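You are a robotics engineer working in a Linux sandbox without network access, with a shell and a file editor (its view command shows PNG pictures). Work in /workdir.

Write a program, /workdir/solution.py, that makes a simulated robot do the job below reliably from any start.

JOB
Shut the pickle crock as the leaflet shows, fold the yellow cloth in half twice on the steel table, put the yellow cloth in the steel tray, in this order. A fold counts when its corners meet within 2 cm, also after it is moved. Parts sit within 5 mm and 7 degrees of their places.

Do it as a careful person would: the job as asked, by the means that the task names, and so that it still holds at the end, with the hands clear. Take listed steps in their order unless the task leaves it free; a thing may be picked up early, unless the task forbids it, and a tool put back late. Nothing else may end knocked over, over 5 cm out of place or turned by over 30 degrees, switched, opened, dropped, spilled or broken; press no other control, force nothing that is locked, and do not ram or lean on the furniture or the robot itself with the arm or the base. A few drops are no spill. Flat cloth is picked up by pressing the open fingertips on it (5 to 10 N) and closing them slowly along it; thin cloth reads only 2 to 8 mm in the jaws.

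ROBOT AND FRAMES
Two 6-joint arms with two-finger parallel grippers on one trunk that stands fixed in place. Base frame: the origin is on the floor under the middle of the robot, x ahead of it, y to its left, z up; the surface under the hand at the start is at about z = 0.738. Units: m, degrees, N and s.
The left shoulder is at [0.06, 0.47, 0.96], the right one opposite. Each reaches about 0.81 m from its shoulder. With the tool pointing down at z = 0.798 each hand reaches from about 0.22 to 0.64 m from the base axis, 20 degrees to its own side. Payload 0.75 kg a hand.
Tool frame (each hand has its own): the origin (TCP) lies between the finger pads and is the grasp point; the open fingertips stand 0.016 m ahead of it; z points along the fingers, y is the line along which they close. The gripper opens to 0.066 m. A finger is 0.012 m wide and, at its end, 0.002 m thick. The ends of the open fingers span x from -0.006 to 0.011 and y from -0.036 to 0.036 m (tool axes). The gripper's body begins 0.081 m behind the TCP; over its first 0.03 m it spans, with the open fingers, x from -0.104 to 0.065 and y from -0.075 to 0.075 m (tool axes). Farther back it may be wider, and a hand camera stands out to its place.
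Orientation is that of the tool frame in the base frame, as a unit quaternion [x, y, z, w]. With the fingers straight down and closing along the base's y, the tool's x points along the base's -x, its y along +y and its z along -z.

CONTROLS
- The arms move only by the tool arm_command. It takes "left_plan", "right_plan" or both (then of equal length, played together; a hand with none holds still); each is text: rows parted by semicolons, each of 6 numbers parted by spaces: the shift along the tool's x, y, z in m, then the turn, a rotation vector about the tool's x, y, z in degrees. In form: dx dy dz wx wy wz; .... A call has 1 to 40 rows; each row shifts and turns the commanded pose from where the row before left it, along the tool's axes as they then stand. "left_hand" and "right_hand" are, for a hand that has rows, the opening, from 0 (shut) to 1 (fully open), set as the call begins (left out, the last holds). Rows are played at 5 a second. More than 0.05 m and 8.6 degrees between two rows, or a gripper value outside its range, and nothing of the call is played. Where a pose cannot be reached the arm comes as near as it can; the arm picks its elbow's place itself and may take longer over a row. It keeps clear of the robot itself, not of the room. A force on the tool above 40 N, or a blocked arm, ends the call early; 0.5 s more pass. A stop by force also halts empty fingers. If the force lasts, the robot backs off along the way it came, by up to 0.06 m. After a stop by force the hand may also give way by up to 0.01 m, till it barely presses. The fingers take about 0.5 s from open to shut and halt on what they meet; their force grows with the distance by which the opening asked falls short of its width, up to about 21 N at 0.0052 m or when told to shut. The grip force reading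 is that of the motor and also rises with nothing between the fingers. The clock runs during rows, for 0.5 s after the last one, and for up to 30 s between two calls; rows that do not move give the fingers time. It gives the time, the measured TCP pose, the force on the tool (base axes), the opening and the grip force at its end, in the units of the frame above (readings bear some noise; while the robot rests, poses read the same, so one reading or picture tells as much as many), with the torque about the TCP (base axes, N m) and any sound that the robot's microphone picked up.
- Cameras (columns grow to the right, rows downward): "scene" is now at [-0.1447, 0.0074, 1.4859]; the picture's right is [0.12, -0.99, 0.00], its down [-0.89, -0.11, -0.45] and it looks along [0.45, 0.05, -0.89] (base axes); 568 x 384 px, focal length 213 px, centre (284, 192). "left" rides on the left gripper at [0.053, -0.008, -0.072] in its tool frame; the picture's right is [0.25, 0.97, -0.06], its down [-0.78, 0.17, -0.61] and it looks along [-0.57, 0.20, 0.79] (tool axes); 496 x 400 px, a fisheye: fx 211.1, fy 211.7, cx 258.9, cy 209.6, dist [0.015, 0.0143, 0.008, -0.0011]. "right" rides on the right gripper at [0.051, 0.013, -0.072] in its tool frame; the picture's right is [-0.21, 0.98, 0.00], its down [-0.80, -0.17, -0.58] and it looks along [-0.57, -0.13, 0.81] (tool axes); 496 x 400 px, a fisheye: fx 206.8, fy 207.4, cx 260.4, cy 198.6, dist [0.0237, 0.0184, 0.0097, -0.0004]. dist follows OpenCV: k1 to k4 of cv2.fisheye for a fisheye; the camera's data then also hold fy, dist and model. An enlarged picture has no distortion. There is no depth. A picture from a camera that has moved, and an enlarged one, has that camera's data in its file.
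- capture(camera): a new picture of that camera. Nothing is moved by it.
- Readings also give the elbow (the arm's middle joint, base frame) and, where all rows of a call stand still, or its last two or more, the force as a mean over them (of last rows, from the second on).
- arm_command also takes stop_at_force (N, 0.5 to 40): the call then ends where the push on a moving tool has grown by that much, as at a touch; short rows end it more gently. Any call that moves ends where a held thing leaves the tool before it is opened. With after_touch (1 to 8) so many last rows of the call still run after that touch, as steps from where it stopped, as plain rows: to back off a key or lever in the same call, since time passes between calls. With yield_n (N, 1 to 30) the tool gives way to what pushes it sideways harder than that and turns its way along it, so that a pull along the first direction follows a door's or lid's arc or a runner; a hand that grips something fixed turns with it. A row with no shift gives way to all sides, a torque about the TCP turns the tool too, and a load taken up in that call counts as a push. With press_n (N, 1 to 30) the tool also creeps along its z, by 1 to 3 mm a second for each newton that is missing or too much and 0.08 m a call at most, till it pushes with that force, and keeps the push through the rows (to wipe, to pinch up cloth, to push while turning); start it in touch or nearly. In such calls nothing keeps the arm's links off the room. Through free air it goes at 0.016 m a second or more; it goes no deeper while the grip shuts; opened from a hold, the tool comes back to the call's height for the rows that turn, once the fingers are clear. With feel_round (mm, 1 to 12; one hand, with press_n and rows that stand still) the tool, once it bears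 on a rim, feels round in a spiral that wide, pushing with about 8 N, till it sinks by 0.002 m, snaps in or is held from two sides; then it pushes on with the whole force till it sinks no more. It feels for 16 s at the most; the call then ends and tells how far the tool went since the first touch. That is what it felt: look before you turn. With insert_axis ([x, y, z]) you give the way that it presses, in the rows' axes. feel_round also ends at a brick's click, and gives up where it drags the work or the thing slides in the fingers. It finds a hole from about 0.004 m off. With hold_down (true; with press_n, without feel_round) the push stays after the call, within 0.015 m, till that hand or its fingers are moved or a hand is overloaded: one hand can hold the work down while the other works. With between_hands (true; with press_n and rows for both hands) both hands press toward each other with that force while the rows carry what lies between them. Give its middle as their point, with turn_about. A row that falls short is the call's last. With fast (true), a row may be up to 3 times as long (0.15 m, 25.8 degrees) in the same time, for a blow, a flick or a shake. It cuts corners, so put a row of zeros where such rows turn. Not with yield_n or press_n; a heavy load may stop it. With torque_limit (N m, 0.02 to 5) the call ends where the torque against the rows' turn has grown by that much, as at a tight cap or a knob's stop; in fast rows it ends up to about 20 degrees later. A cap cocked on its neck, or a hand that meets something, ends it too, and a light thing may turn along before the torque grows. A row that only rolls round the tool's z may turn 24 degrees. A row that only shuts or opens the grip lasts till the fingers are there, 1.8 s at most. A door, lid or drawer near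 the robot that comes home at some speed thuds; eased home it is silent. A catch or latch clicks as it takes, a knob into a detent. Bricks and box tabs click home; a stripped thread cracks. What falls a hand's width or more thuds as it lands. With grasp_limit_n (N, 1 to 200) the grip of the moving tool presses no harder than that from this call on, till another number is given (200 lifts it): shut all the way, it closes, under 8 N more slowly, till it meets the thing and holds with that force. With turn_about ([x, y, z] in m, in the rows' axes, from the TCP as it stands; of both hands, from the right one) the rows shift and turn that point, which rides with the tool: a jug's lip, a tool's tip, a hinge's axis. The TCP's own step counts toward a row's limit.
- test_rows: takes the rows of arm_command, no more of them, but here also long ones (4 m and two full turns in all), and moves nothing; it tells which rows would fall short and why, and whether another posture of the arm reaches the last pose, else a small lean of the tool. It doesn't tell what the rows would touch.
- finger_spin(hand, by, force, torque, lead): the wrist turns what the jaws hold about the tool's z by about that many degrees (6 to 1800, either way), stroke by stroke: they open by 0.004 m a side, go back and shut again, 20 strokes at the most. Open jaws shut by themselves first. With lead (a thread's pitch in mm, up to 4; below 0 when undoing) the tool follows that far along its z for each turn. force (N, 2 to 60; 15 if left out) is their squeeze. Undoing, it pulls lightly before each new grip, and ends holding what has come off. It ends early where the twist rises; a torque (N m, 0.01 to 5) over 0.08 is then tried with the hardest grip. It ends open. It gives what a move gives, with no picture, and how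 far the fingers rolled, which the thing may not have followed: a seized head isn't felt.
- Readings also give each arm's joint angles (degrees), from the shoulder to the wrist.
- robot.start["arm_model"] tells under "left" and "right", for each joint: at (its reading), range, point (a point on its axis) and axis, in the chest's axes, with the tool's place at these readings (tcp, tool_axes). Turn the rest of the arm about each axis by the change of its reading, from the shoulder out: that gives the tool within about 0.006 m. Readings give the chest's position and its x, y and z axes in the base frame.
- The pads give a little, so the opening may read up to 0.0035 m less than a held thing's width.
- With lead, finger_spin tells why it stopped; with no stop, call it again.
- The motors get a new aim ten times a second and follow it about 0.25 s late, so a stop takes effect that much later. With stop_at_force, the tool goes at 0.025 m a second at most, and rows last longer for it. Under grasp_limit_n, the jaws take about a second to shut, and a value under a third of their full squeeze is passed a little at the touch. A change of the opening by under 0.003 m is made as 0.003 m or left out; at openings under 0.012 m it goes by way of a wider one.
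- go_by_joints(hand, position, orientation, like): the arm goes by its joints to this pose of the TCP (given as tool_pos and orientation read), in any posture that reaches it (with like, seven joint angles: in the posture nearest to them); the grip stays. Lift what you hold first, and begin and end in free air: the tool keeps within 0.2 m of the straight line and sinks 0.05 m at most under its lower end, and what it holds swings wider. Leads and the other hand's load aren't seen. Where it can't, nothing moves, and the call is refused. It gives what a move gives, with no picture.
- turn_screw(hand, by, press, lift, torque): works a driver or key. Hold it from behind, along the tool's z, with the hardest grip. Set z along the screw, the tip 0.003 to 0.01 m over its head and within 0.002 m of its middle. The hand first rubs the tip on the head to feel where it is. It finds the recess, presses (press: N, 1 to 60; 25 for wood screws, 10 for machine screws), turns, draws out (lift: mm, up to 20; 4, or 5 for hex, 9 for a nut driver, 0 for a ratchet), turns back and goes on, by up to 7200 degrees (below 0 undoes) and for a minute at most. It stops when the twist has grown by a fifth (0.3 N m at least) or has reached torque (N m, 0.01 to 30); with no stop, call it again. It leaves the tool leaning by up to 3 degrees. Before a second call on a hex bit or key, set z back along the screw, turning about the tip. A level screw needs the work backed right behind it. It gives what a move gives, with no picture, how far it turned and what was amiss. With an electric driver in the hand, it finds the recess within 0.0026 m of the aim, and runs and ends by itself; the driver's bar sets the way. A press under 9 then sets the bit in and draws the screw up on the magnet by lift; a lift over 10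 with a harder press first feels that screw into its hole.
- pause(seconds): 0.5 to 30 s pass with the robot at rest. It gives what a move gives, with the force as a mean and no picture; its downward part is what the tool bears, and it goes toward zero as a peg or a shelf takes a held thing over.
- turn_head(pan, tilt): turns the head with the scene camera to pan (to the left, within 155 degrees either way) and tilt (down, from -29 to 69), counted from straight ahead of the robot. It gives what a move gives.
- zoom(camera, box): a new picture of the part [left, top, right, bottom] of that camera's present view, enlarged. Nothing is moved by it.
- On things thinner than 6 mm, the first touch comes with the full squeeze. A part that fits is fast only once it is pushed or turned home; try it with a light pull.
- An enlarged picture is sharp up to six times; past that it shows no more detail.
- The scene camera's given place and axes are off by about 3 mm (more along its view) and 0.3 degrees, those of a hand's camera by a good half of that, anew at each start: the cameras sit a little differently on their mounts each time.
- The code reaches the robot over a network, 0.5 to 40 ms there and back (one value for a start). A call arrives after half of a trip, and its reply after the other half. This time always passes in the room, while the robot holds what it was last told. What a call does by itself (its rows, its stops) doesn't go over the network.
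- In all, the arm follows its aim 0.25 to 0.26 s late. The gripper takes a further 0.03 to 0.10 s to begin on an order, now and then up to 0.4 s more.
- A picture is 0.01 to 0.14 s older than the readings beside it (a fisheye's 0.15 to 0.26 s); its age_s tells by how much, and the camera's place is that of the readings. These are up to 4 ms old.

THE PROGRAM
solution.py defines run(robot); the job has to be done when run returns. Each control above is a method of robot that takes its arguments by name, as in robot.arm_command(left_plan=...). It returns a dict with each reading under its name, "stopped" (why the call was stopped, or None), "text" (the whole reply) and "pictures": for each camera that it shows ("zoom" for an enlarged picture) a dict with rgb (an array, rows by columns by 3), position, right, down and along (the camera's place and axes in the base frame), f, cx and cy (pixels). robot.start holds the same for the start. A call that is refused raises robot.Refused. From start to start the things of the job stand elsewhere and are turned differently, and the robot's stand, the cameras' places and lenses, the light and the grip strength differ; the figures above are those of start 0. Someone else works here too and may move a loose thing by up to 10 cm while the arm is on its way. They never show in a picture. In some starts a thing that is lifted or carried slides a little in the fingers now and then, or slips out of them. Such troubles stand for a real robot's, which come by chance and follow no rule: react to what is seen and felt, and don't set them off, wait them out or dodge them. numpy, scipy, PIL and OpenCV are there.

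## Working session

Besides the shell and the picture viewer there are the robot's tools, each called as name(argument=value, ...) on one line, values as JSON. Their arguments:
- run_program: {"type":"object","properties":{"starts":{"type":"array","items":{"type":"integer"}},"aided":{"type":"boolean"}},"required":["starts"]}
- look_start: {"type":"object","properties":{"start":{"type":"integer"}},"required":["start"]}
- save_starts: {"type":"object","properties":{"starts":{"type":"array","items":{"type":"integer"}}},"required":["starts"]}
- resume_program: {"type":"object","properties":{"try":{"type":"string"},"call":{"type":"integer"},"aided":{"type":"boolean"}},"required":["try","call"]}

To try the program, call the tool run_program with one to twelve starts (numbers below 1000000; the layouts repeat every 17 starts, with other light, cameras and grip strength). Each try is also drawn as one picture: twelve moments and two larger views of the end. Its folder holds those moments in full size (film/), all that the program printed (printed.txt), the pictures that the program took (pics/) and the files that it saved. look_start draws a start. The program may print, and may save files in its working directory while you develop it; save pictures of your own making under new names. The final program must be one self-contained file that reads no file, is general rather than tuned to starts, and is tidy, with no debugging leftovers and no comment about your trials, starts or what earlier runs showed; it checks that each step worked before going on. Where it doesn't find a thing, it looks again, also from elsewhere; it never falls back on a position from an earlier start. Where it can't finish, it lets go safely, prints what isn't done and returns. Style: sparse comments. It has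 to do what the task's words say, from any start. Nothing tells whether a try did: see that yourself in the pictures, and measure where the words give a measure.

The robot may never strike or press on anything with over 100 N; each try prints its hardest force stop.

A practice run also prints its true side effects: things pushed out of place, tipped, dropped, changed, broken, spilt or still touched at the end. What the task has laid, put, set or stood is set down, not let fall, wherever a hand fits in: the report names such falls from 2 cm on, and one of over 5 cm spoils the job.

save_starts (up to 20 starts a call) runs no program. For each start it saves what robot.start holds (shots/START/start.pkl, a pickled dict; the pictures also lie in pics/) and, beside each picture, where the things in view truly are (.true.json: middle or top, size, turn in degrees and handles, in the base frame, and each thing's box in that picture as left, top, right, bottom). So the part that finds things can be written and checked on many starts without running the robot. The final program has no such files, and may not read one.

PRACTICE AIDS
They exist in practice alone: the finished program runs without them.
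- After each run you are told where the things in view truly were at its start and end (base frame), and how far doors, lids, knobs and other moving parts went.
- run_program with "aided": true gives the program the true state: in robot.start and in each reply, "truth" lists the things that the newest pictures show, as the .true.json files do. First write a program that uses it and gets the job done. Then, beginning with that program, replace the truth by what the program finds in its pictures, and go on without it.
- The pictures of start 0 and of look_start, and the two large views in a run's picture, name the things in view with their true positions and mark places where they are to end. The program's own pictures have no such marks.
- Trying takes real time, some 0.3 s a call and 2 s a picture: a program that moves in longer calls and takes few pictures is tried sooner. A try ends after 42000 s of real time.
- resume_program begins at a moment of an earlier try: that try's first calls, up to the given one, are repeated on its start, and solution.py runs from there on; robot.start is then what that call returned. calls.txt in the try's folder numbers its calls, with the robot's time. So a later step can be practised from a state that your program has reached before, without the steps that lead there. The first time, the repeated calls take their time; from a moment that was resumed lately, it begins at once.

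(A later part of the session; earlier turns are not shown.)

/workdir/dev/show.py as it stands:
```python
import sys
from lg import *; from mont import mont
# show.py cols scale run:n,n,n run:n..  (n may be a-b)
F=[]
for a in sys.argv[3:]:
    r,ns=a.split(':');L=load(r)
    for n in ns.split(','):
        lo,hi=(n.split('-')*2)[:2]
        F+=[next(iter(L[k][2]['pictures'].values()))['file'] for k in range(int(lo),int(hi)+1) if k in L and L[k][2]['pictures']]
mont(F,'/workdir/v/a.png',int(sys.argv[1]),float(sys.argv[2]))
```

View /workdir/v/a.png

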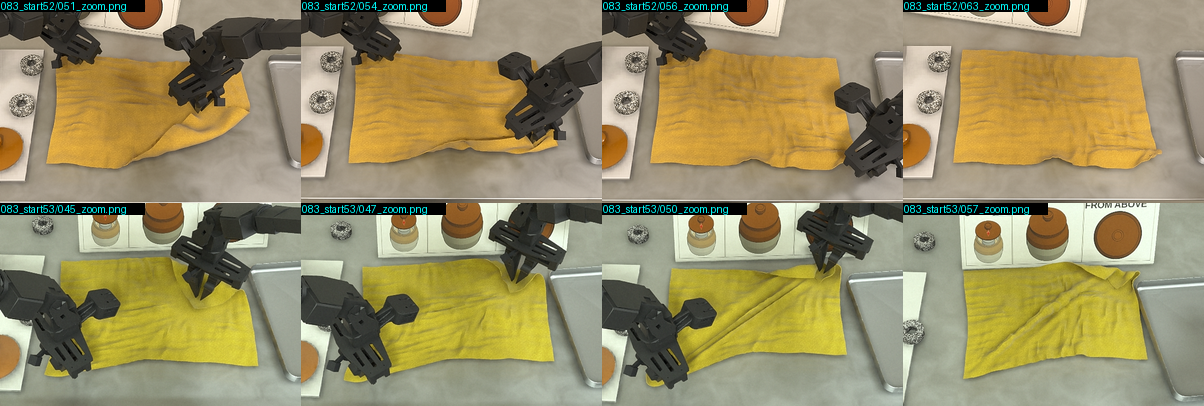

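```bash
cd /workdir/dev; wc -l m_*.py; cat m_cloth.py
```

```text
  427 m_cloth.py
  278 m_crock.py
   24 m_main.py
  255 m_motion.py
  140 m_scene.py
   71 m_shapes.py
  190 m_vision.py
 1385 total


# ---------------------------------------------------------------- the cloth

FLAT, STRIP, PACKET = np.array([(0.297, 0.397), (0.152, 0.397), (0.2, 0.155)])
LEAST_PLEAT, NEAT_PLEAT, HEM = 0.0012, 0.0056, 0.04
HAND_SPACING, SIDE_LEAN, FULL_LEAN = 0.1, 0.46, 0.55
UNROLLING = ((0.016, 0.007, 0.002, 0.15), (0.028, 0.013, 0.003, 0.15), (0.04, 0.019, 0.004, 0.15), (0.04, 0.024, 0.005, 0.18),
             (0.04, 0.03, 0.005, 0.2), (0.04, 0.03, 0.012, 0.2), (0.04, 0.03, 0.055, 0.2))


def by_tips(tip, rot):
    """The pose that puts the fingertips' lower corners at `tip`."""
    return tip - rot.apply([0.0025 - np.clip(0.05 * rot.apply([1, 0, 0])[2], -0.0045, 0.0045), 0, TIP]), rot


def tips_of(arm):
    return 2 * arm.pos - by_tips(arm.pos, arm.rot)[0]


def least_lean(arm, tips, yaw):
    for lean in np.linspace(0, FULL_LEAN, 11):
        if all(arm.reaches(*by_tips(tip, attitude(yaw, lean)), 0.02) for tip in tips):
            break
    return attitude(yaw, lean)


def abreast(arms, tip, ahead, roll=0.0, spacing=HAND_SPACING):
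    """Both hands side by side with their jaws along `ahead`, the left one at `tip`."""
    right = np.cross(ahead, UP)
    return {arm: by_tips(tip + (arm.side < 0) * spacing * right,
                         Rot.from_rotvec(roll * right) * attitude(heading(ahead) + arm.side * np.pi / 2, -SIDE_LEAN))
            for arm in arms}


class Outline:
    """The cloth from above. Its corners run near right, far right, far left, near left."""

    def __init__(self, corners, rim):
        self.corners, self.rim, self.centre = corners, rim, corners.mean(0)
        along, across = [-0.5, 0.5, 0.5, -0.5] @ corners, [-0.5, -0.5, 0.5, 0.5] @ corners
        self.size = np.array([length(along), length(across)])
        self.yaw = heading(along + np.cross(across, UP))
        self.ahead, self.aside = direction(self.yaw), direction(self.yaw + np.pi / 2)
        self.gaps = length(rim - corners[:, None]).min(1)

    @classmethod
    def around(cls, rim):
        yaw = wrap(np.radians(cv2.minAreaRect(rim[:, :2].astype(np.float32))[2]), np.pi / 2)
        axes = Rot.from_euler("z", yaw).as_matrix()
        low, high = np.percentile(rim @ axes, [3, 97], axis=0)
        return cls(box_corners(axes @ (low + high) / 2, yaw, high - low), rim)

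    def side(self, arm):
        return self.corners[[3, 2] if arm.side > 0 else [0, 1]]

    def flap(self, k):
        """Where corner `k` has got to, if it is turned over along the edge that cuts it off."""
        away = length(self.rim - self.corners[k])
        cut = self.rim[away < 1.15 * away.min()]
        normal = np.linalg.svd(level(cut - cut.mean(0)))[2][1]
        return self.corners[k] + 2 * ((cut.mean(0) - self.corners[k]) @ normal) * normal

    def matches(self, size, size_within, corners_within):
        return abs(self.size - size).max() < size_within and self.gaps.max() < corners_within


def find_corners(view, corners, edges, reaches=(10, 6, 3)):
    def shifted(x):
        return corners + np.c_[x.reshape(-1, 2), np.zeros(len(corners))]

    zeros = np.zeros(2 * len(corners))
    return shifted(fit_edges([view], lambda x, _: [(*edge, "yellow") for edge in edges(shifted(x))], zeros, zeros + 0.01, reaches)[0])


def end_edges(corners):
    """The edge between two corners, given counter-clockwise, and the first bit of either side."""
    along, steps = corners[1] - corners[0], np.linspace(0.1, 1, 20)[:, None]
    out = np.cross(unit(along), UP)
    for corner, sign in zip(corners, (1, -1)):
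        yield corner + sign * steps * along / 2, 0 * steps + unit(along)
        yield corner - 0.04 * steps * out, 0 * steps + sign * out


class Cloth:
    def __init__(self, bench):
        self.bench, self.body, self.eyes, self.arms = bench, bench.body, bench.eyes, bench.body.arms
        self.holding = []
        self.folds = self.misses = 0

    def view(self):
        self.bench.park()
        return self.eyes.zoom(self.bench.cloth_rim(self.eyes.zoom(WORK_AREA, 0.68)).mean(0), 0.32)

    def outline(self, view):
        rim = self.bench.cloth_rim(view, 0.002 + 0.002 * self.folds)
        outline = Outline(find_corners(view, Outline.around(rim).corners, lambda corners: [polygon_edge(corners)]), rim)
        dbg('look', I(outline.centre[:2]), I(outline.size), round(np.degrees(outline.yaw), 1), I(outline.gaps))
        return outline

    def find_end(self, view, end):
        """The left corner at the cloth's near (-1) or far (1) end, and the way the cloth runs there."""
        rim = self.bench.cloth_rim(view, 0.003)
        corners = Outline.around(rim[end * rim[:, 0] > max(end * rim[:, 0]) - 0.08]).corners
        right, left = find_corners(view, corners[[1, 2] if end > 0 else [3, 0]], end_edges)[::end]
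        return left, np.cross(unit(left - right), UP)

    def edge_miss(self, view, arm, point, out):
        """How far beyond `point` that arm's camera sees the cloth's edge."""
        steps, along = np.arange(-0.032, 0.032, 0.0005), np.cross(out, UP)
        beside_fingers = np.outer(np.linspace(0, 0.015, 9), along) * (along @ arm.rot.apply([1, 0, 0]))
        profile = np.median(sample(view.yellow, view.pixel(point + steps[:, None, None] * out + beside_fingers)), axis=1)
        fall = -ndi.gaussian_filter1d(profile, 2, order=1)
        if fall.max() < 0.04:
            raise Setback("the cloth's edge is not where it was")
        return steps[fall.argmax()] * out

    def sight(self, arm, edges):
        """The shift between these edges, each a point and the way out, and where that arm's camera sees them."""
        view = self.eyes.zoom(np.mean([point for point, _ in edges], 0), 0.06, arm)
        return sum(self.edge_miss(view, arm, *edge) for edge in edges)

    def hover(self, goals, opening, edges):
        """Brings the hands close over their goals, lined up by their own cameras with the cloth's `edges`."""
        self.body.move({arm: [(at_height(pos + [-0.04, 0.08 * arm.side, 0], self.bench.table + 0.2), rot),
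                              (pos + [0, 0.02 * arm.side, 0.1], rot), (pos + 0.05 * UP, rot)]
                        for arm, (pos, rot) in goals.items()}, 0.2, opening=opening)
        goals = {arm: (pos + 0.016 * UP - 0.003 * direction(arm.bearing(pos)), rot) for arm, (pos, rot) in goals.items()}
        self.body.settle(goals, 0.002, 1 if edges else 4)
        if edges:
            for arm in goals:
                arm.trim(-self.sight(arm, edges[arm]))
            dbg('trim', *[I(arm.errors - arm.calibration)[14:16] for arm in goals])
            self.body.settle(goals, 0.002, 4)

    def press(self, goals, opening, force, edges=None):
        self.hover(goals, opening, edges)
        self.bear_down(goals, opening, force)

    def bear_down(self, goals, opening, force):
        """Sets the fingertips down and rolls each hand until both of them bear alike."""
        free, rolls = {arm: (min(arm.push, 3), arm.torque / 2) for arm in goals}, {}
        for _ in range(24):
            rows = {}
            for arm, (pos, rot) in goals.items():
                push, gap, tilt = arm.push - free[arm][0], arm.pos[2] - pos[2], (rot * arm.rot.inv()).as_rotvec()
                if push > 5 and gap > 0.012 or length(tilt) > 0.15:
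                    raise Setback("something is in the hand's way")
                give = length(level(pos - arm.shoulder)) ** 2 / JOINT_STIFFNESS * (UP + 0.7 * direction(arm.bearing(pos)))
                step = max(gap, 0.004) * UP if push < 1 else (force - push) * give
                if arm in rolls or push > force - 1 and length(tilt[:2]) < 0.02:
                    axis = unit(np.cross(rot.apply([0, 1, 0]), UP))
                    twist = (arm.torque - free[arm][1]) @ axis
                    roll = rolls.setdefault(arm, np.copysign(0.007, twist) * (opening > 0.01))
                    if roll * twist < 0 or abs(tilt @ axis) > 0.11:
                        rolls[arm] = -roll / 2 if abs(twist) > 0.25 * push * opening and abs(roll) > 0.003 else 0
                    if not rolls[arm]:
                        continue
                    step, tilt = 0, rolls[arm] * axis
                rows[arm] = [(arm.aim[0] - step * k, Rot.from_rotvec(tilt * k) * arm.aim[1]) for k in (0.3, 0.7, 1, 1, 1)]
            if not rows:
                break
            self.body.send(rows)
        dbg('press', _, *[f'z{(arm.pos - pos)[2] * 1000:.0f} r{(arm.rot * rot.inv()).as_rotvec() @ unit(np.cross(rot.apply([0, 1, 0]), UP)) * 100:.0f}' for arm, (pos, rot) in goals.items()]) if opening > .01 else 0

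    def pinch(self, goals, opening, force, edges=None, toward=(0, 0, 0)):
        """Gathers a pleat, `toward` a finger that stays put if that is given, and lifts it clear of the table."""
        self.press(goals, opening, force, edges)
        self.holding = list(goals)
        widths = np.linspace(opening, 0, int(opening / 0.005))
        self.body.stroke(goals, widths, np.outer(JOINT_PLAY + (opening - widths) / 2, toward))
        for _ in range(2):
            self.body.send({arm: [(arm.reading[0] + up * UP, arm.aim[1]) for up in (0, 0.006, 0.012, 0.015, 0.015)] for arm in goals},
                           still=True)
        dbg('pinch', np.array([arm.width for arm in goals]) * 1000, I([arm.pos[2] - goals[arm][0][2] for arm in goals]))
        if min(arm.width for arm in goals) < LEAST_PLEAT:
            raise Setback("the fingers have missed the cloth")

    def let_go(self, arms, opening):
        self.holding = []
        self.body.grip(arms, opening, 4)
        self.body.move({arm: [(arm.pos + 0.03 * UP, arm.rot), (arm.pos + [0, 0.015 * arm.side, 0.07], arm.rot)] for arm in arms}, 0.08)

    def unroll(self, arms, ahead):
        """Lets go of an edge that was carried over, so that the trailing fingers brush its hem open."""
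        self.holding, aims = [], {arm: arm.aim for arm in arms}
        for opening, on, up, roll in UNROLLING:
            turn = Rot.from_rotvec(roll * np.cross(ahead, UP))
            self.body.play({arm: [(pos + on * ahead + up * UP, turn * rot)] for arm, (pos, rot) in aims.items()}, 0.08,
                           opening=opening, still=True)

    def set_down(self):
        """Lays down whatever the fingers hold, drawing it out toward the middle of the table."""
        arms = self.holding
        if arms:
            tips = np.mean([tips_of(arm) for arm in arms], 0)
            drop = max(tips[2] - self.bench.table - 0.015, 0)
            step = np.array([np.sign(0.42 - tips[0]) * np.clip(2 * drop - 0.12, 0, abs(0.42 - tips[0]) + 0.08), 0, -drop])
            self.body.send({arm: [(arm.aim[0] + k * step, arm.aim[1]) for k in np.linspace(0, 1, 20)] for arm in arms}, still=True)
            self.let_go(arms, 0.045)

    def hang_and_lay(self, goals, yaw, drop, way=1, peel=0.0):
        """Lifts the cloth until `drop` of it hangs free, and draws it out on the table away from (1) or toward the robot."""
        middle, edge = np.mean([pos for pos, _ in goals.values()], 0), self.bench.near_edge
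        near = max(edge, 0.25) if way > 0 else max(edge + 0.04, 0.272)
        start, end = (near, min(near + drop + 0.08, edge + 0.345, 0.6))[::way]

        def poses(share, x, height):
            spin, centre = Rot.from_euler("z", -share * yaw), np.array([x, middle[1], middle[2] + height])
            for pitch in np.linspace(0, 0.6, 7):
                found = {arm: (centre + spin.apply(pos - middle), Rot.from_euler("y", -pitch) * spin * rot)
                         for arm, (pos, rot) in goals.items()}
                if all(arm.reaches(*pose, 0.02) for arm, pose in found.items()):
                    break
            return found

        def follow(*stations, **options):
            self.body.move({arm: [poses(*station)[arm] for station in stations] for arm in goals}, **options)

        raised = middle[0] - peel * way * drop
        follow((0, raised, drop), (0, raised + min(start - raised, 0) / 4, drop + 0.05), (1, start, drop + 0.05), speed=0.1, rest=4)
        spy('hang', round(abs(end - start) - drop, 2))
        follow((1, start, drop + 0.012), (1, end - way * (0.95 * drop - 0.02), drop - 0.018), speed=0.08)
        follow((1, end - way * 0.025, 0.028), (1, end, 0.016 if peel else 0.01), speed=0.08, rest=2)
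        return poses(1, end - 0.006 * way, 0)

    def spread_out(self, outline):
        """Hangs the cloth up by its straighter long edge, so that it falls open, and lays it down again."""
        corners = outline.rim[np.argmax(outline.rim @ box_corners(np.zeros(3), outline.yaw, (1, 1)).T, axis=0)]
        near, far = corners[[3, 0]], corners[[2, 1]]
        end = 1 if length(far[0] - far[1]) * (far[:, 0].max() < 0.62) - outline.gaps[[1, 2]].sum() > length(near[0] - near[1]) - outline.gaps[[0, 3]].sum() + 0.02 else -1
        left, right = far if end > 0 else near
        aside = unit(left - right)
        ahead = np.cross(aside, UP)
        goals = {arm: by_tips(corner - 0.028 * end * ahead - 0.024 * arm.side * aside,
                              attitude(heading(ahead) - arm.side * np.pi / 2, 0.5 * (end > 0)))
                 for arm, corner in zip(self.arms, (left, right))}
        self.folds = self.misses = 0
        self.pinch(goals, 0.034, 11)
        self.bear_down(self.hang_and_lay(goals, heading(ahead), FLAT[0] - 0.043, end, 0.4), 0, 7)
        spy('laid')
        self.body.stroke(goals, np.linspace(0.01, 0.046, 7), np.zeros((7, 3)))
        self.let_go(goals, 0.046)

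    def spread_jaws(self, goals, ahead):
        """The rear finger of each hand pins the cloth while the front one strokes along it."""
        self.press(goals, 0.004, 6)
        self.body.stroke(goals, np.linspace(0.016, FULL_OPENING, 5), np.outer(np.linspace(0.009, 0.036, 5), ahead), 1)
        self.let_go(goals, FULL_OPENING)

    def roll_back(self, outline):
        """Pushes a turned-over corner back toward its place, so that it leaves the cloth's middle line free."""
        k = outline.gaps.argmax()
        arm, tip = self.arms[int(k < 2)], at_height(outline.flap(k), self.bench.table)
        out = unit(level(outline.corners[k] - tip))
        dbg('flap', I(tip)[:2], I(_G['x'].corners()[(k + 1) % 4])[:2])
        yaw = arm.bearing(tip) + wrap(heading(out) + np.pi / 2 - arm.bearing(tip), np.pi)
        rot = Rot.from_rotvec(0.03 * np.cross(out, UP)) * least_lean(arm, [tip + 0.1 * UP, tip + 0.04 * out], yaw)
        self.spread_jaws({arm: by_tips(tip, rot)}, out)

    def fold_first(self, flat):
        """Lifts the cloth by its middle line, so that the halves hang together."""
        tips = {arm: flat.side(arm).mean(0) - 0.05 * arm.side * flat.aside + (0.0025 + 0.0015 * arm.side) * flat.ahead
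                for arm in self.arms}
        goals = {arm: by_tips(tip, least_lean(arm, [tip, tip + 0.1 * UP], flat.yaw - arm.side * np.pi / 2))
                 for arm, tip in tips.items()}
        self.pinch(goals, 0.042, 11)
        self.hang_and_lay(goals, flat.yaw, FLAT[0] / 2 - 0.014)
        self.let_go(goals, 0.03)
        self.folds = 1

    def turn_strip(self, strip, near):
        """Slides the strip with a fingertip of each hand until it runs straight ahead from `near`."""
        yaw = strip.yaw + np.pi / 2 * strip.size.argmax()
        spread, turn = 0.1 * direction(yaw) + 0.035 * direction(yaw + np.pi / 2), -1.03 * yaw

        def pose(arm, share, centre):
            spin = Rot.from_euler("z", share * turn)
            tip = centre + spin.apply(arm.side * spread * (1 + 0.02 * share) - 0.02 * direction(yaw))
            lean = np.clip(2 * (length(level(tip - arm.shoulder)) - 0.32), 0.2, FULL_LEAN)
            return by_tips(tip, Rot.from_rotvec(lean * direction(arm.bearing(tip) - np.pi / 2)) * spin
                           * attitude(-0.5 * arm.side - turn / 2))

        end = np.array([near + strip.size.max() / 2, -0.01, strip.centre[2]])
        while end[1] < 0.07 and not self.body.left.reaches(*pose(self.body.left, 1, end), 0.03):
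            end[1] += 0.005
        if yaw < 0.8:
            end[1] = np.clip(strip.centre[1], end[1], end[1] + 0.03)
        turned = end - [0.06 * (yaw > 0.8), 0, 0]
        goals = {arm: pose(arm, 0, strip.centre) for arm in self.arms}
        self.press(goals, 0.004, 7)
        shares = np.linspace(0, 1, 13)[1:]
        self.body.drag({arm: [pose(arm, share, strip.centre + share * (turned - strip.centre)) for share in shares] + [pose(arm, 1, end)]
                        for arm in goals})
        self.let_go(goals, 0.004)

    def carry(self, tip, ahead, *stations, speed=0.08, rest=2, **options):
        """Takes both hands abreast through stations of (way ahead of `tip`, height over the table, roll)."""
        poses = [abreast(self.arms, at_height(tip + on * ahead, self.bench.table + up), ahead, roll, HAND_SPACING + 0.005)
                 for on, up, roll in stations]
        self.body.move({arm: [pose[arm] for pose in poses] for arm in self.arms}, speed, rest, **options)

    def take_near_end(self, corner, ahead, rim):
        """Pushes both layers of the strip's near end up into a pleat; gives the left hand's distance from the corner."""
        right = np.cross(ahead, UP)
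        notch = min((rim[(rim - corner) @ ahead < 0.003] - corner) @ right, default=0)
        inset = np.clip(notch + 0.014, 0.024, 0.03) + 0.004 * (self.misses % 2)
        tip = at_height(corner + inset * right + (HEM / 2 - 0.001) * ahead, self.bench.table)
        self.misses += 1
        edges = {self.body.left: [(corner + inset * right, -ahead), (corner + 0.015 * ahead, -right)],
                 self.body.right: [(corner + (inset + HAND_SPACING) * right, -ahead)]}
        spy('corners', [corner])
        self.pinch(abreast(self.arms, tip, ahead, 0.035), HEM + 0.009, 12, edges, ahead)
        if self.body.left.width > NEAT_PLEAT and self.misses < 3:
            raise Setback("the cloth has bunched in the fingers")
        self.carry(tip, ahead, (0.033, 0.055, 0))
        spy2('lifted')
        rim = self.bench.cloth_rim(self.eyes.zoom(tip + 0.05 * ahead, 0.2))
        if min((rim - tips_of(self.body.left)) @ ahead) < -0.012:
            raise Setback("the lower layer is not in the fingers")
        return inset

    def fold_second(self, inset):
        """Draws the strip within reach by the end that the hands hold, and lays that end on the far one."""
        left = self.body.left
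        far = np.array([max(self.bench.near_edge + 0.01, 0.32) + PACKET[0], (2 * tips_of(left)[1] + HAND_SPACING / 2) / 3, self.bench.table])
        self.carry(far, direction(0), (-0.26, 0.12, 0), (-0.255, 0.19, 0))
        corner, out = self.find_end(self.eyes.zoom(far, 0.25), 1)
        right, ahead = np.cross(out, UP), direction(0.6 * heading(out))
        tip = corner + (inset - 0.006) * right - (HEM - 0.004) * ahead
        spy('corners', [corner])
        self.carry(tip, ahead, (-0.15, 0.155, 0), (-0.11, 0.123, 0))
        tip = tip + self.sight(left, [(corner - 0.02 * out, -right)])
        self.carry(tip, ahead, (-0.08, 0.1, 0), (-0.022, 0.05, 0), (-0.01, 0.033, 0.05))
        dbg('seen', I(self.sight(left, [(corner + 0.035 * right + 0.003 * out, out)]))[:1], I(tips_of(left) - tip + 0.01 * ahead)[:2])
        tip = tip + self.sight(left, [(corner + 0.035 * right, out)])
        self.carry(tip, ahead, (0, 0.018, 0.1))
        self.eyes.zoom(corner, 0.06, left) #D
        spy2('over')
        self.unroll(self.arms, ahead)
        self.folds = 2
        spy2('swept')
        for behind, roll in ((0.06, 0.06), (0.052, 0.03)):
            self.smooth_end(behind, roll)

    def smooth_end(self, behind, roll):
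        """One finger of each hand pins the folded cloth while the other strokes its pinched end flat."""
        corner, ahead = self.find_end(self.view(), 1)
        ahead = direction(np.clip(heading(ahead), -0.08, 0.08))
        tip = corner + 0.022 * np.cross(ahead, UP) - behind * ahead
        ends = abreast(self.arms, tip + 0.035 * ahead + 0.03 * UP, ahead, roll)
        arms = [arm for arm in self.arms if arm.reaches(*ends[arm])]
        if arms:
            self.spread_jaws(abreast(arms, tip, ahead, roll), ahead)
        spy2('ironed', len(arms))

    def fold(self):
        """Does the step that the cloth's outline calls for, until it lies folded twice."""
        self.set_down()
        near = max(self.bench.near_edge + 0.042, 0.276)
        for _ in range(8):
            view = self.view()
            outline = self.outline(view)
            spy('state', self.folds)
            if self.folds == 2 and outline.matches(PACKET, 0.04, 0.04):
                return
            if self.folds == 0 and outline.matches(FLAT, 0.016, 0.03):
                self.fold_first(outline)
            elif self.folds == 1 and outline.matches(STRIP, 0.018, 0.03):
                self.turn_strip(outline, near)
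            elif self.folds == 1 and outline.matches(STRIP[::-1], 0.08, 0.08):
                corner, ahead = self.find_end(view, -1)
                dbg('end', I(corner[0] - near), I(corner[0] + STRIP[0] * ahead[1] - near))
                if corner[0] + min(STRIP[0] * ahead[1], 0) > near - 0.023:
                    self.fold_second(self.take_near_end(corner, ahead, outline.rim))
                else:
                    self.turn_strip(outline, near)
            else:
                self.spread_out(outline)
        raise Setback("the cloth does not lie as it should")

    def slide_packet(self, packet, place, yaw):
        """Slides the folded cloth under the right hand's fingertips."""
        arm, start = self.body.right, at_height(packet.centre - 0.03 * packet.aside, self.bench.table + 0.004)
        end = at_height(place - 0.03 * direction(yaw + np.pi / 2), start[2])
        rot = least_lean(arm, [start + 0.05 * UP, end], packet.yaw)
        self.press({arm: by_tips(start, rot)}, FULL_OPENING, 7)
        self.body.drag({arm: [by_tips(end, Rot.from_euler("z", yaw - packet.yaw) * rot)]})
        self.let_go([arm], FULL_OPENING)

    def draw_into_tray(self, packet, tray, yaw, shown):
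        """Takes the folded cloth by its closed side and draws it over the tray's rim."""
        arm = self.body.right
        tip = at_height(packet.side(arm).mean(0) + (FULL_OPENING / 2 - 0.003) * packet.aside, self.bench.table + 0.004)
        rot = least_lean(arm, [tip, tip + 0.03 * packet.aside + 0.05 * UP], packet.yaw)
        self.pinch({arm: by_tips(tip, Rot.from_rotvec(0.06 * packet.ahead) * rot)}, FULL_OPENING, 14,
                   {arm: [(packet.side(arm).mean(0), -packet.aside)]})
        spy('grasp')
        tray, yaw, share = self.bench.fit_tray(tray, yaw)
        if share < 0.42 * shown:
            raise Setback("the steel tray has been moved")
        aside = direction(yaw + np.pi / 2)
        rot = least_lean(arm, [tray + 0.19 * aside], yaw)
        stations = (0.19, 0.012), (0.16, 0.06), (0.06, 0.055), (0, 0.03), (-0.044, 0.015)
        poses = [by_tips(tray + 0.008 * direction(yaw) + min(out, (tips_of(arm) - tray) @ aside) * aside + up * UP, rot)
                 for out, up in stations]
        self.body.move({arm: poses}, 0.06, rest=2)
        dbg('lag', I(arm.pos - poses[-1][0]))
        self.let_go([arm], 0.04)

    def put_in_tray(self):
        self.set_down()
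        for turn in range(5):
            view = self.view()
            tray, yaw, shown = self.bench.find_tray()
            beyond = outside(self.bench.cloth_rim(view, TRAY[2]), tray, yaw, TRAY)
            dbg('out', I(beyond.max()), round(shown, 2))
            if beyond.max() < 0.02:
                return
            packet, beside = self.outline(view), tray + 0.215 * direction(yaw + np.pi / 2)
            astray = abs((packet.centre - beside) @ direction(yaw)) > 0.02 or abs(packet.yaw - yaw) > 0.08
            if astray and turn < 2 and beyond.min() > 0:
                self.slide_packet(packet, beside, yaw)
            else:
                spy_miss('slid', I(packet.centre - beside)[:2], round(np.degrees(packet.yaw - yaw)))
                self.draw_into_tray(packet, tray, yaw, shown)
        raise Setback("the cloth does not lie in the tray")
```

```bash
cd /workdir/dev; cat m_main.py; cat t36.py; cat t37.py; cat d3; cat sp.sh; cat mk
```

```text
# ---------------------------------------------------------------- the job

def run(robot):
    troubles = Setback, robot.Refused
    undone = ["shut the pickle crock", "fold the yellow cloth", "put the yellow cloth in the steel tray"]
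    bench = Bench(robot)
    tidying = [bench.park]
    try:
        bench.survey()
        crock, cloth = Crock(bench), Cloth(bench)
        for step, tries, let_go in ((crock.shut, 1, crock.empty_hand), (cloth.fold, 6, cloth.set_down),
                                    (cloth.put_in_tray, 4, cloth.set_down)):
            tidying = [let_go, bench.park]
            persist(step, tries)
            undone.pop(0)
    except troubles as trouble:
        print(f"Stopped: {trouble}. Not done: {', '.join(undone)}.")
        for step in tidying:
            try:
                step()
            except troubles as trouble:
                print(f"The hands may not be clear: {trouble}.")
def main(x):
    k=Crock(x.B);k.shut();dbg('CROCK',x.r.last['clock'] if 'clock' in x.r.last else 0)
    c=x.c
    persist(c.fold,4);spy_miss('FOLD2')
    t=x.r.T['cloth tray']['top'];c.put_in_tray();T=x.r.T
    spy_miss('TRAY',I(np.subtract(T['yellow cloth']['centre'],T['cloth tray']['top']))[:2],I(length(np.subtract(t,T['cloth tray']['top']))))
def main(x):
    c=x.c
    for _ in range(5):
        o=c.outline(c.view())
        if o.gaps.max()<.085: break
        c.roll_back(o)
    spy('flat');c.fold_first(o);c.outline(c.view());spy('flat');x.miss('F1',[(3,0),(2,1)])
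#!/usr/bin/env python
import sys,re
from lg import rundir
for s in sys.argv[2:]:
    out=[];seen=0
    for l in open(rundir(sys.argv[1]+'_start'+s)+'/dbg.txt'):
        n,tag,*r=re.sub(r'\[ +','[',l).replace(' ]',']').split();r=' '.join(r)
        if tag=='CROCK': out=[];continue
        if 'true' in r or tag in('find','measure','held','lower','slid','calib','look','press','hang','end','grasp','lag','shut') or 'held thing' in r: continue
        if tag=='state':
            if r[-1]=='1' and int(r.split()[0][1:])>500: out.append('strip '+r[r.index(']')+2:-2])
            continue
        if tag=='out' and int(r.split()[0])>200: continue
        if tag=='trim': seen=1
        if tag=='pinch' and not seen: continue
        if tag in('swept','ironed'): r=' '.join(re.findall(r'\[.*?\]',r)[2:])
        if tag=='over': k=re.findall(r'\[.*?\]|\S+',r);r=' '.join([k[2]]+k[6:])
        if tag=='lifted': r=' '.join(re.findall(r'\[.*?\]',r)[:2])
        out.append(('\n  '+n+' ' if tag in('over','FOLD2','TRAY','SETBACK','STOP') else '')+{'corners':'c'}.get(tag,tag)+' '+r)
    print('==',s,*out)
r=$1;shift;A=""
for s in $@; do echo -n "$s: "; grep -vE " (press|calib|hang) " ../runs/${r}_start$s/dbg.txt | tail -n +2| cut -d' ' -f2- | tr -s ' ' | cut -c1-110 | tr '\n' ';'; echo; A="$A ${r}_start$s:$(grep -E ' (flat|hang)' ../runs/${r}_start$s/dbg.txt | cut -d' ' -f1|tail -${N:-4}|paste -sd,)"; done
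python show.py 3 .6 $A
cd /workdir/dev; cat m_motion.py m_vision.py m_scene.py m_shapes.py m_crock.py m_cloth.py rec.py ids.py states.py x.py $@ > ../solution.py; python -m py_compile ../solution.py
 python lint.py
```

```bash
cd /workdir/dev; cat m_motion.py; cat x.py
```

```text
"""Shuts the pickle crock, folds the yellow cloth twice and lays it in the steel tray."""
from dataclasses import dataclass
from functools import cached_property
from itertools import product

import cv2
import numpy as np
from scipy import ndimage as ndi
from scipy.optimize import least_squares
from scipy.spatial.transform import Rotation as Rot

UP = np.array([0.0, 0.0, 1.0])
DOWN = Rot.from_quat([0, 1, 0, 0])
HANDS = ("left", "right")

# Arm and gripper (m)
UPPER_ARM, FOREARM, HAND_LENGTH = 0.30588, 0.3, 0.19975
TIP = 0.016
FULL_OPENING = 0.066
JOINT_STIFFNESS, JOINT_PLAY = 320, 0.005
HAND_BOXES = (((-0.024, 0.024), 0.045, (-0.081, -0.035)), ((-0.036, 0.036), 0.075, (-0.105, -0.081)),
              ((-0.036, 0.036), 0.036, (-0.235, -0.105)), ((0.045, 0.068), 0.022, (-0.095, -0.06)),
              ((-0.117, -0.07), 0.024, (-0.135, -0.085)))
HAND_POINTS = np.array([point for x, y, z in HAND_BOXES
                        for point in product(np.linspace(*x, 4), np.linspace(-y, y, 9), np.linspace(*z, 4))]
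                       + list(product((-0.006, 0.011), (-0.036, 0.036), (-0.01, TIP))))


class Setback(Exception):
    """A step did not work out."""


def persist(step, tries):
    for _ in range(tries - 1):
        try:
            return step()
        except Setback as setback:
            dbg('SETBACK', setback)
            print(f"Trying again: {setback}")
    return step()


# ---------------------------------------------------------------- geometry

def length(v):
    return np.linalg.norm(v, axis=-1)


def unit(v):
    return v / np.maximum(length(v), 1e-12)[..., None]


def level(v):
    return v * np.array([1.0, 1.0, 0.0])


def at_height(p, z):
    return np.array([p[0], p[1], z])


def heading(v):
    return np.arctan2(v[1], v[0])


def direction(angle):
    return np.array([np.cos(angle), np.sin(angle), 0.0])


def wrap(angle, period=2 * np.pi):
    return (angle + period / 2) % period - period / 2


def attitude(yaw, lean=0.0):
    """Fingers down, closing across the heading `yaw`, their tips swung along it by `lean`."""
    return Rot.from_euler("ZY", [yaw, -lean]) * DOWN


def swing(start, end):
    """The least turn that takes one unit vector to another."""
    return Rot.from_rotvec(unit(np.cross(start, end)) * np.arccos(np.clip(start @ end, -1, 1)))


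def grid(centre, yaw, half_x, half_y, cell):
    a, b = np.meshgrid(np.arange(-half_x, half_x, cell), np.arange(-half_y, half_y, cell), indexing="ij")
    return centre + a[..., None] * direction(yaw) + b[..., None] * direction(yaw + np.pi / 2)


def box_corners(centre, yaw, size):
    return np.array([centre + direction(yaw) * size[0] * a / 2 + direction(yaw + np.pi / 2) * size[1] * b / 2
                     for a, b in ((-1, -1), (1, -1), (1, 1), (-1, 1))])


def outside(points, centre, yaw, size):
    """How far these points lie outside a rectangle."""
    return (abs((points - centre) @ Rot.from_euler("z", yaw).as_matrix()) - np.divide(size, 2))[..., :2].max(-1)


# ---------------------------------------------------------------- motion

class Arm:
    """One arm. `pos` and `rot` are its calibrated pose; `reading` and `aim` are in the motors' terms."""

    def __init__(self, name, start):
        self.name = name
        self.side = 1 if name == "left" else -1
        self.shoulder = np.add(start["chest position"], start["arm_model"][name]["point"][1])
        self.errors = self.calibration = np.zeros(17)
        self.lead = np.zeros(3)
        self.read(start)
        self.aim = self.reading

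    def read(self, reply):
        self.reading = np.array(reply[self.name + "_tool_pos"], float), Rot.from_quat(reply[self.name + "_orientation"])
        self.pos, self.rot = self.corrected(*self.reading)
        self.force = np.array(reply.get(self.name + "_mean force", reply[self.name + "_wrist_force"]))
        self.push, self.torque = self.force[2], np.array(reply[self.name + "_ft_torque"])
        self.width = reply[self.name + "_gripper_width"]

    def links(self, pos, rot):
        wrist = pos - HAND_LENGTH * rot.apply(UP)
        out = wrist - self.shoulder
        span = min(length(out), UPPER_ARM + FOREARM - 1e-6)
        slope = np.arccos(unit(out)[2]) - np.arccos((UPPER_ARM ** 2 + span ** 2 - FOREARM ** 2) / (2 * UPPER_ARM * span))
        return self.shoulder + UPPER_ARM * (np.sin(slope) * unit(level(out)) + np.cos(slope) * UP), wrist

    def error_basis(self, pos, rot):
        """How joint offsets, sag, and shifts of tool and base move the tool: one twist a column."""
        elbow, wrist = self.links(pos, rot)
        axes = rot.as_matrix().T
        across, fore = unit(np.cross(UP, wrist - self.shoulder)), unit(wrist - elbow)
        hinges = [(UP, self.shoulder), (across, self.shoulder), (across, elbow), (fore, wrist),
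                  (unit(np.cross(fore, axes[2])), wrist), *((axis, pos) for axis in axes)]
        turns = [np.r_[np.cross(axis, pos - point), axis] for axis, point in hinges]
        ahead = np.cross(across, UP)
        sags = [turns[1] * (unit(elbow - self.shoulder) @ ahead - 0.5), turns[2] * (fore @ ahead - 1),
                turns[4] * (axes[2] @ ahead)]
        return np.transpose(turns + sags + [np.r_[axis, 0, 0, 0] for axis in (*axes, *np.eye(3))])

    def likely_errors(self):
        """Maps unit normals to the arm's own errors, which mostly cancel at the fingertips."""
        spread = np.r_[0.025, 0.015, 0.02, 0.04, 0.035, 0.003, 0.003, 0.05, [0.005] * 3, [0.0015] * 3]
        shift = self.error_basis(np.array([0.42, 0.22 * self.side, 0.88]), attitude(-0.3 * self.side))[:3, :14] / 0.002
        return np.linalg.cholesky(np.linalg.inv(np.diag(spread ** -2) + shift.T @ shift))

    def trim(self, shift=(0, 0, 0)):
        """Adds a shift that holds for the work at hand to the calibration."""
        self.errors = self.calibration + np.r_[np.zeros(14), shift]
        self.pos, self.rot = self.corrected(*self.reading)

    def corrected(self, pos, rot):
        twist = self.error_basis(pos, rot) @ self.errors
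        return pos + twist[:3], Rot.from_rotvec(twist[3:]) * rot

    def uncorrected(self, pos, rot):
        raw = pos, rot
        for _ in range(3):
            twist = self.error_basis(*raw) @ self.errors
            raw = pos - twist[:3], Rot.from_rotvec(-twist[3:]) * rot
        return raw

    def reaches(self, pos, rot, spare=0.012):
        pos, rot = self.uncorrected(pos, rot)
        pos = pos + spare * unit(level(pos - self.shoulder))
        elbow, wrist = self.links(pos, rot)
        return (length(wrist - self.shoulder) < UPPER_ARM + FOREARM and elbow[2] > self.shoulder[2] + 0.05
                and length(level(wrist - self.shoulder)) > 0.22 and -0.53 < unit(wrist - elbow) @ rot.apply(UP) < 0.95)

    def within_reach(self, pos, rot):
        nearer = (pos - back * direction(self.bearing(pos)) for back in np.arange(0, 0.3, 0.004))
        return next((p for p in nearer if self.reaches(p, rot)), pos)

    def bearing(self, pos):
        return heading(pos - self.shoulder)


class Body:
    """Moves the arms through poses given in the base frame."""

    RUN_UP = ((-0.008, 0.025), (-0.008, 0.025), (-0.003, 0.025), (0.0015, 0.02), (0.0015, 0.012), (0, 0.005), (0, 0))

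    def __init__(self, robot):
        self.robot = robot
        self.arms = self.left, self.right = [Arm(name, robot.start) for name in HANDS]

    def send(self, rows, still=False, **options):
        """Plays up to 40 commanded poses an arm."""
        for arm, poses in rows.items():
            steps = []
            for pos, rot in poses:
                back = arm.aim[1].inv()
                steps.append([*back.apply(pos - arm.aim[0]), *(back * rot).as_rotvec(degrees=True)])
                arm.aim = pos, rot
            options[arm.name + "_plan"] = ";".join(" ".join(f"{v:.6f}" for v in step) for step in steps)
        reply = self.robot.arm_command(**options)
        for arm in self.arms:
            arm.read(reply)
        short = [arm for arm in rows if f"{arm.name} hand out of reach" in reply["text"]]
        failed = reply["stopped"] or short and not still
        for arm in rows if failed else short:
            arm.aim, arm.lead = arm.reading, np.zeros(3)
        if failed and not still:
            raise Setback(reply["stopped"] or "a pose is out of reach")

    def play(self, paths, speed=0.18, rest=0, opening=None, **options):
        """Takes each arm's aim through its list of poses; the lists are equally long and run in step."""
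        step = speed / 5
        turn = min(0.14, 5 * step)
        rows = {arm: [arm.aim] for arm in paths}
        for goals in zip(*paths.values()):
            legs = []
            for arm, (pos, rot) in zip(paths, goals):
                here, held = rows[arm][-1]
                legs.append((arm, here, held, pos - here, (held.inv() * rot).as_rotvec()))
            count = int(np.ceil(max(max(length(d) / step, length(w) / turn, 1) for *_, d, w in legs)))
            for arm, here, held, d, w in legs:
                rows[arm] += [(here + d * k, held * Rot.from_rotvec(w * k)) for k in np.arange(1, count + 1) / count]
        rows = {arm: poses[1:] + poses[-1:] * rest for arm, poses in rows.items()}
        if opening is not None:
            options.update({arm.name + "_hand": opening / FULL_OPENING for arm in paths})
        for first in range(0, max(map(len, rows.values())), 40):
            self.send({arm: poses[first:first + 40] for arm, poses in rows.items()}, **options)

    def move(self, paths, speed=0.18, rest=0, **options):
        self.play({arm: [(pos + arm.lead, rot) for pos, rot in (arm.uncorrected(*pose) for pose in poses)]
                   for arm, poses in paths.items()}, speed, rest, **options)

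    def drag(self, paths):
        """Moves on with the present lead over the true pose, and so with the present push."""
        self.play({arm: [(pos + arm.aim[0] - arm.reading[0], arm.aim[1] * arm.reading[1].inv() * rot)
                         for pos, rot in (arm.uncorrected(*pose) for pose in poses)] for arm, poses in paths.items()}, 0.05, 2)

    def shift(self, offsets, speed=0.05, rest=0):
        self.play({arm: [(arm.aim[0] + offset, arm.aim[1])] for arm, offset in offsets.items()}, speed, rest)

    def grip(self, arms, opening, rows=3):
        self.play({arm: [arm.aim] for arm in arms}, rest=rows - 1, opening=opening, still=True)

    def stroke(self, arms, openings, shifts, rest=0):
        """Works the jaws step by step under the present push, while the hands shift along."""
        aims = {arm: arm.aim for arm in arms}
        for opening, shift in zip(openings, shifts):
            self.play({arm: [(pos + shift, rot)] for arm, (pos, rot) in aims.items()}, rest=rest, opening=opening, still=True)

    def settle(self, goals, within=0.0015, tries=5):
        """Comes down onto the goals by the same short run-up until the joints' friction is made up for."""
        for _ in range(tries):
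            aside = {arm: direction(arm.bearing(pos) + np.pi / 2) for arm, (pos, _) in goals.items()}
            self.move({arm: [(pos + y * aside[arm] + z * UP, rot) for y, z in self.RUN_UP]
                       for arm, (pos, rot) in goals.items()}, speed=0.12, rest=2)
            misses = {arm: pos - arm.pos for arm, (pos, _) in goals.items()}
            goals = {arm: goal for arm, goal in goals.items() if length(misses[arm] * [1, 1, 0.2]) > within}
            if not goals:
                return
            for arm in goals:
                arm.lead = np.clip(arm.lead + 0.8 * misses[arm], -0.015, 0.015)

import traceback
class X:
    def __init__(s,robot):
        _G['x']=s;s.r=_Rec(robot)
        if robot.start['clock']>5:
            import pickle,base64;q=s.r.start
            s.sid,(V,cal),aims,q['arm_model'],T=pickle.loads(base64.b64decode(_STATES))[q['clock']]
            s.r.T={t['name']:t for t in T}
            q['pictures']={c:s.r.capture(camera=c)['pictures'][c] for c in ('scene',)+HANDS};s.B=Bench(s.r);vars(s.B).update(V)
            for a,c,(p,R) in zip(s.B.body.arms,cal,aims): a.calibration=c;a.trim();a.aim=p,Rot.from_quat(R)
        else: s.sid=_sid(robot);s.B=Bench(s.r);s.B.survey()
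        s.var=s.sid//17;s.b=s.B.body;s.z=s.B.table;s.c=Cloth(s.B)
        s.off=s.B.board-s.r.T['crock work board']['centre']-[0,0,.004]
    def corners(s): return np.array(s.r.T['yellow cloth']['own_corners'])+s.off
    def look(s):
        s.B.eyes.zoom(np.array(s.r.T['yellow cloth']['centre'])+[0,0,.02],.3);return s.corners()
    def miss(s,tag,pairs,*a):
        C=s.corners();dbg(tag,*[((C[i]-C[j])[:2]*1000).round().astype(int) for i,j in pairs],(C[:,2]*1000-s.z*1000).astype(int),s.r.T['yellow cloth']['lies_open'],'max',I(length(level(C-C[:,None])).max()),I(length(C-C[:,None]).max()),*a)
def spy_miss(tag,*a): _G['x'].miss(tag,[(3,0),(2,0),(1,0)],*a)
def spy(tag,*a):
    x=_G['x'];W=np.array([q.width*1000 for q in x.b.arms]);C=x.look()
    if tag=='corners': dbg(tag,*[I(c-C[np.argmin(length(C-c)+3*(C[:,2]-x.z))])[:2] for c in a[0]])
    else: dbg(tag,I(C[0]-[0,0,x.z]),*I(C[[3,2,1]]-level(C[0])-[0,0,x.z]),*a)
def run(robot):
    try: main(X(robot))
    except Exception as e: dbg(" < ".join(f"{f.name}:{f.lineno}" for f in traceback.extract_tb(e.__traceback__)[::-1]),repr(e)[:150])
def I(v): return (np.array(v)*1000).round().astype(int)

def _true(name,near):
    x=_G['x'];c=[t for t in x.r.last.get('truth') or [] if t['name']==name] or [x.r.T[name]]
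    return min(c,key=lambda t:length(t['centre']+x.off-near))
def spy_thing(tag,th,share,*a):
    t=_true(th.shape.name,th.foot);dbg(tag,th.shape.name[-4:],I(th.at(th.shape.height/2)-t['centre']-_G['x'].off),'tilt',np.degrees(th.axis[:2]),t['tilt'],round(share,2),*a)
def spy_grasp(th,e): dbg('grasp',I(e))
def spy_over(h,e):
    x=_G['x'];a=x.b.left;x.B.eyes.capture('left');t=_true(h.shape.name,a.pos);c=_true('pickle crock',a.pos)
    dbg('over',I(e),'true',I(np.subtract(t['centre'],c['centre'])-[0,0,.0495+h.shape.height/2]),t['tilt'])

def spy2(tag,*a):
    x=_G['x'];C=x.look();l,r=x.b.arms;u=unit(level(r.rot.apply([0,1,0])));u*=np.sign(u[0]);A=np.array([u,np.cross(UP,u),UP]).T;T=tips_of(l)
    if tag in('lifted','drawn'): dbg(tag,'sp',I(length(T-tips_of(r))),*I((C[[2,1]]-T)@A),np.array([l.width,r.width])*1000)
    else: o=at_height(C[0],x.z);dbg(tag,round(np.degrees(heading(u))),'T',I((T-o)@A),*I((C[[3,2,1]]-o)@A),*a)
    return length(C[2]-C[1])<.022 and C[2,2]-x.z>.02
```

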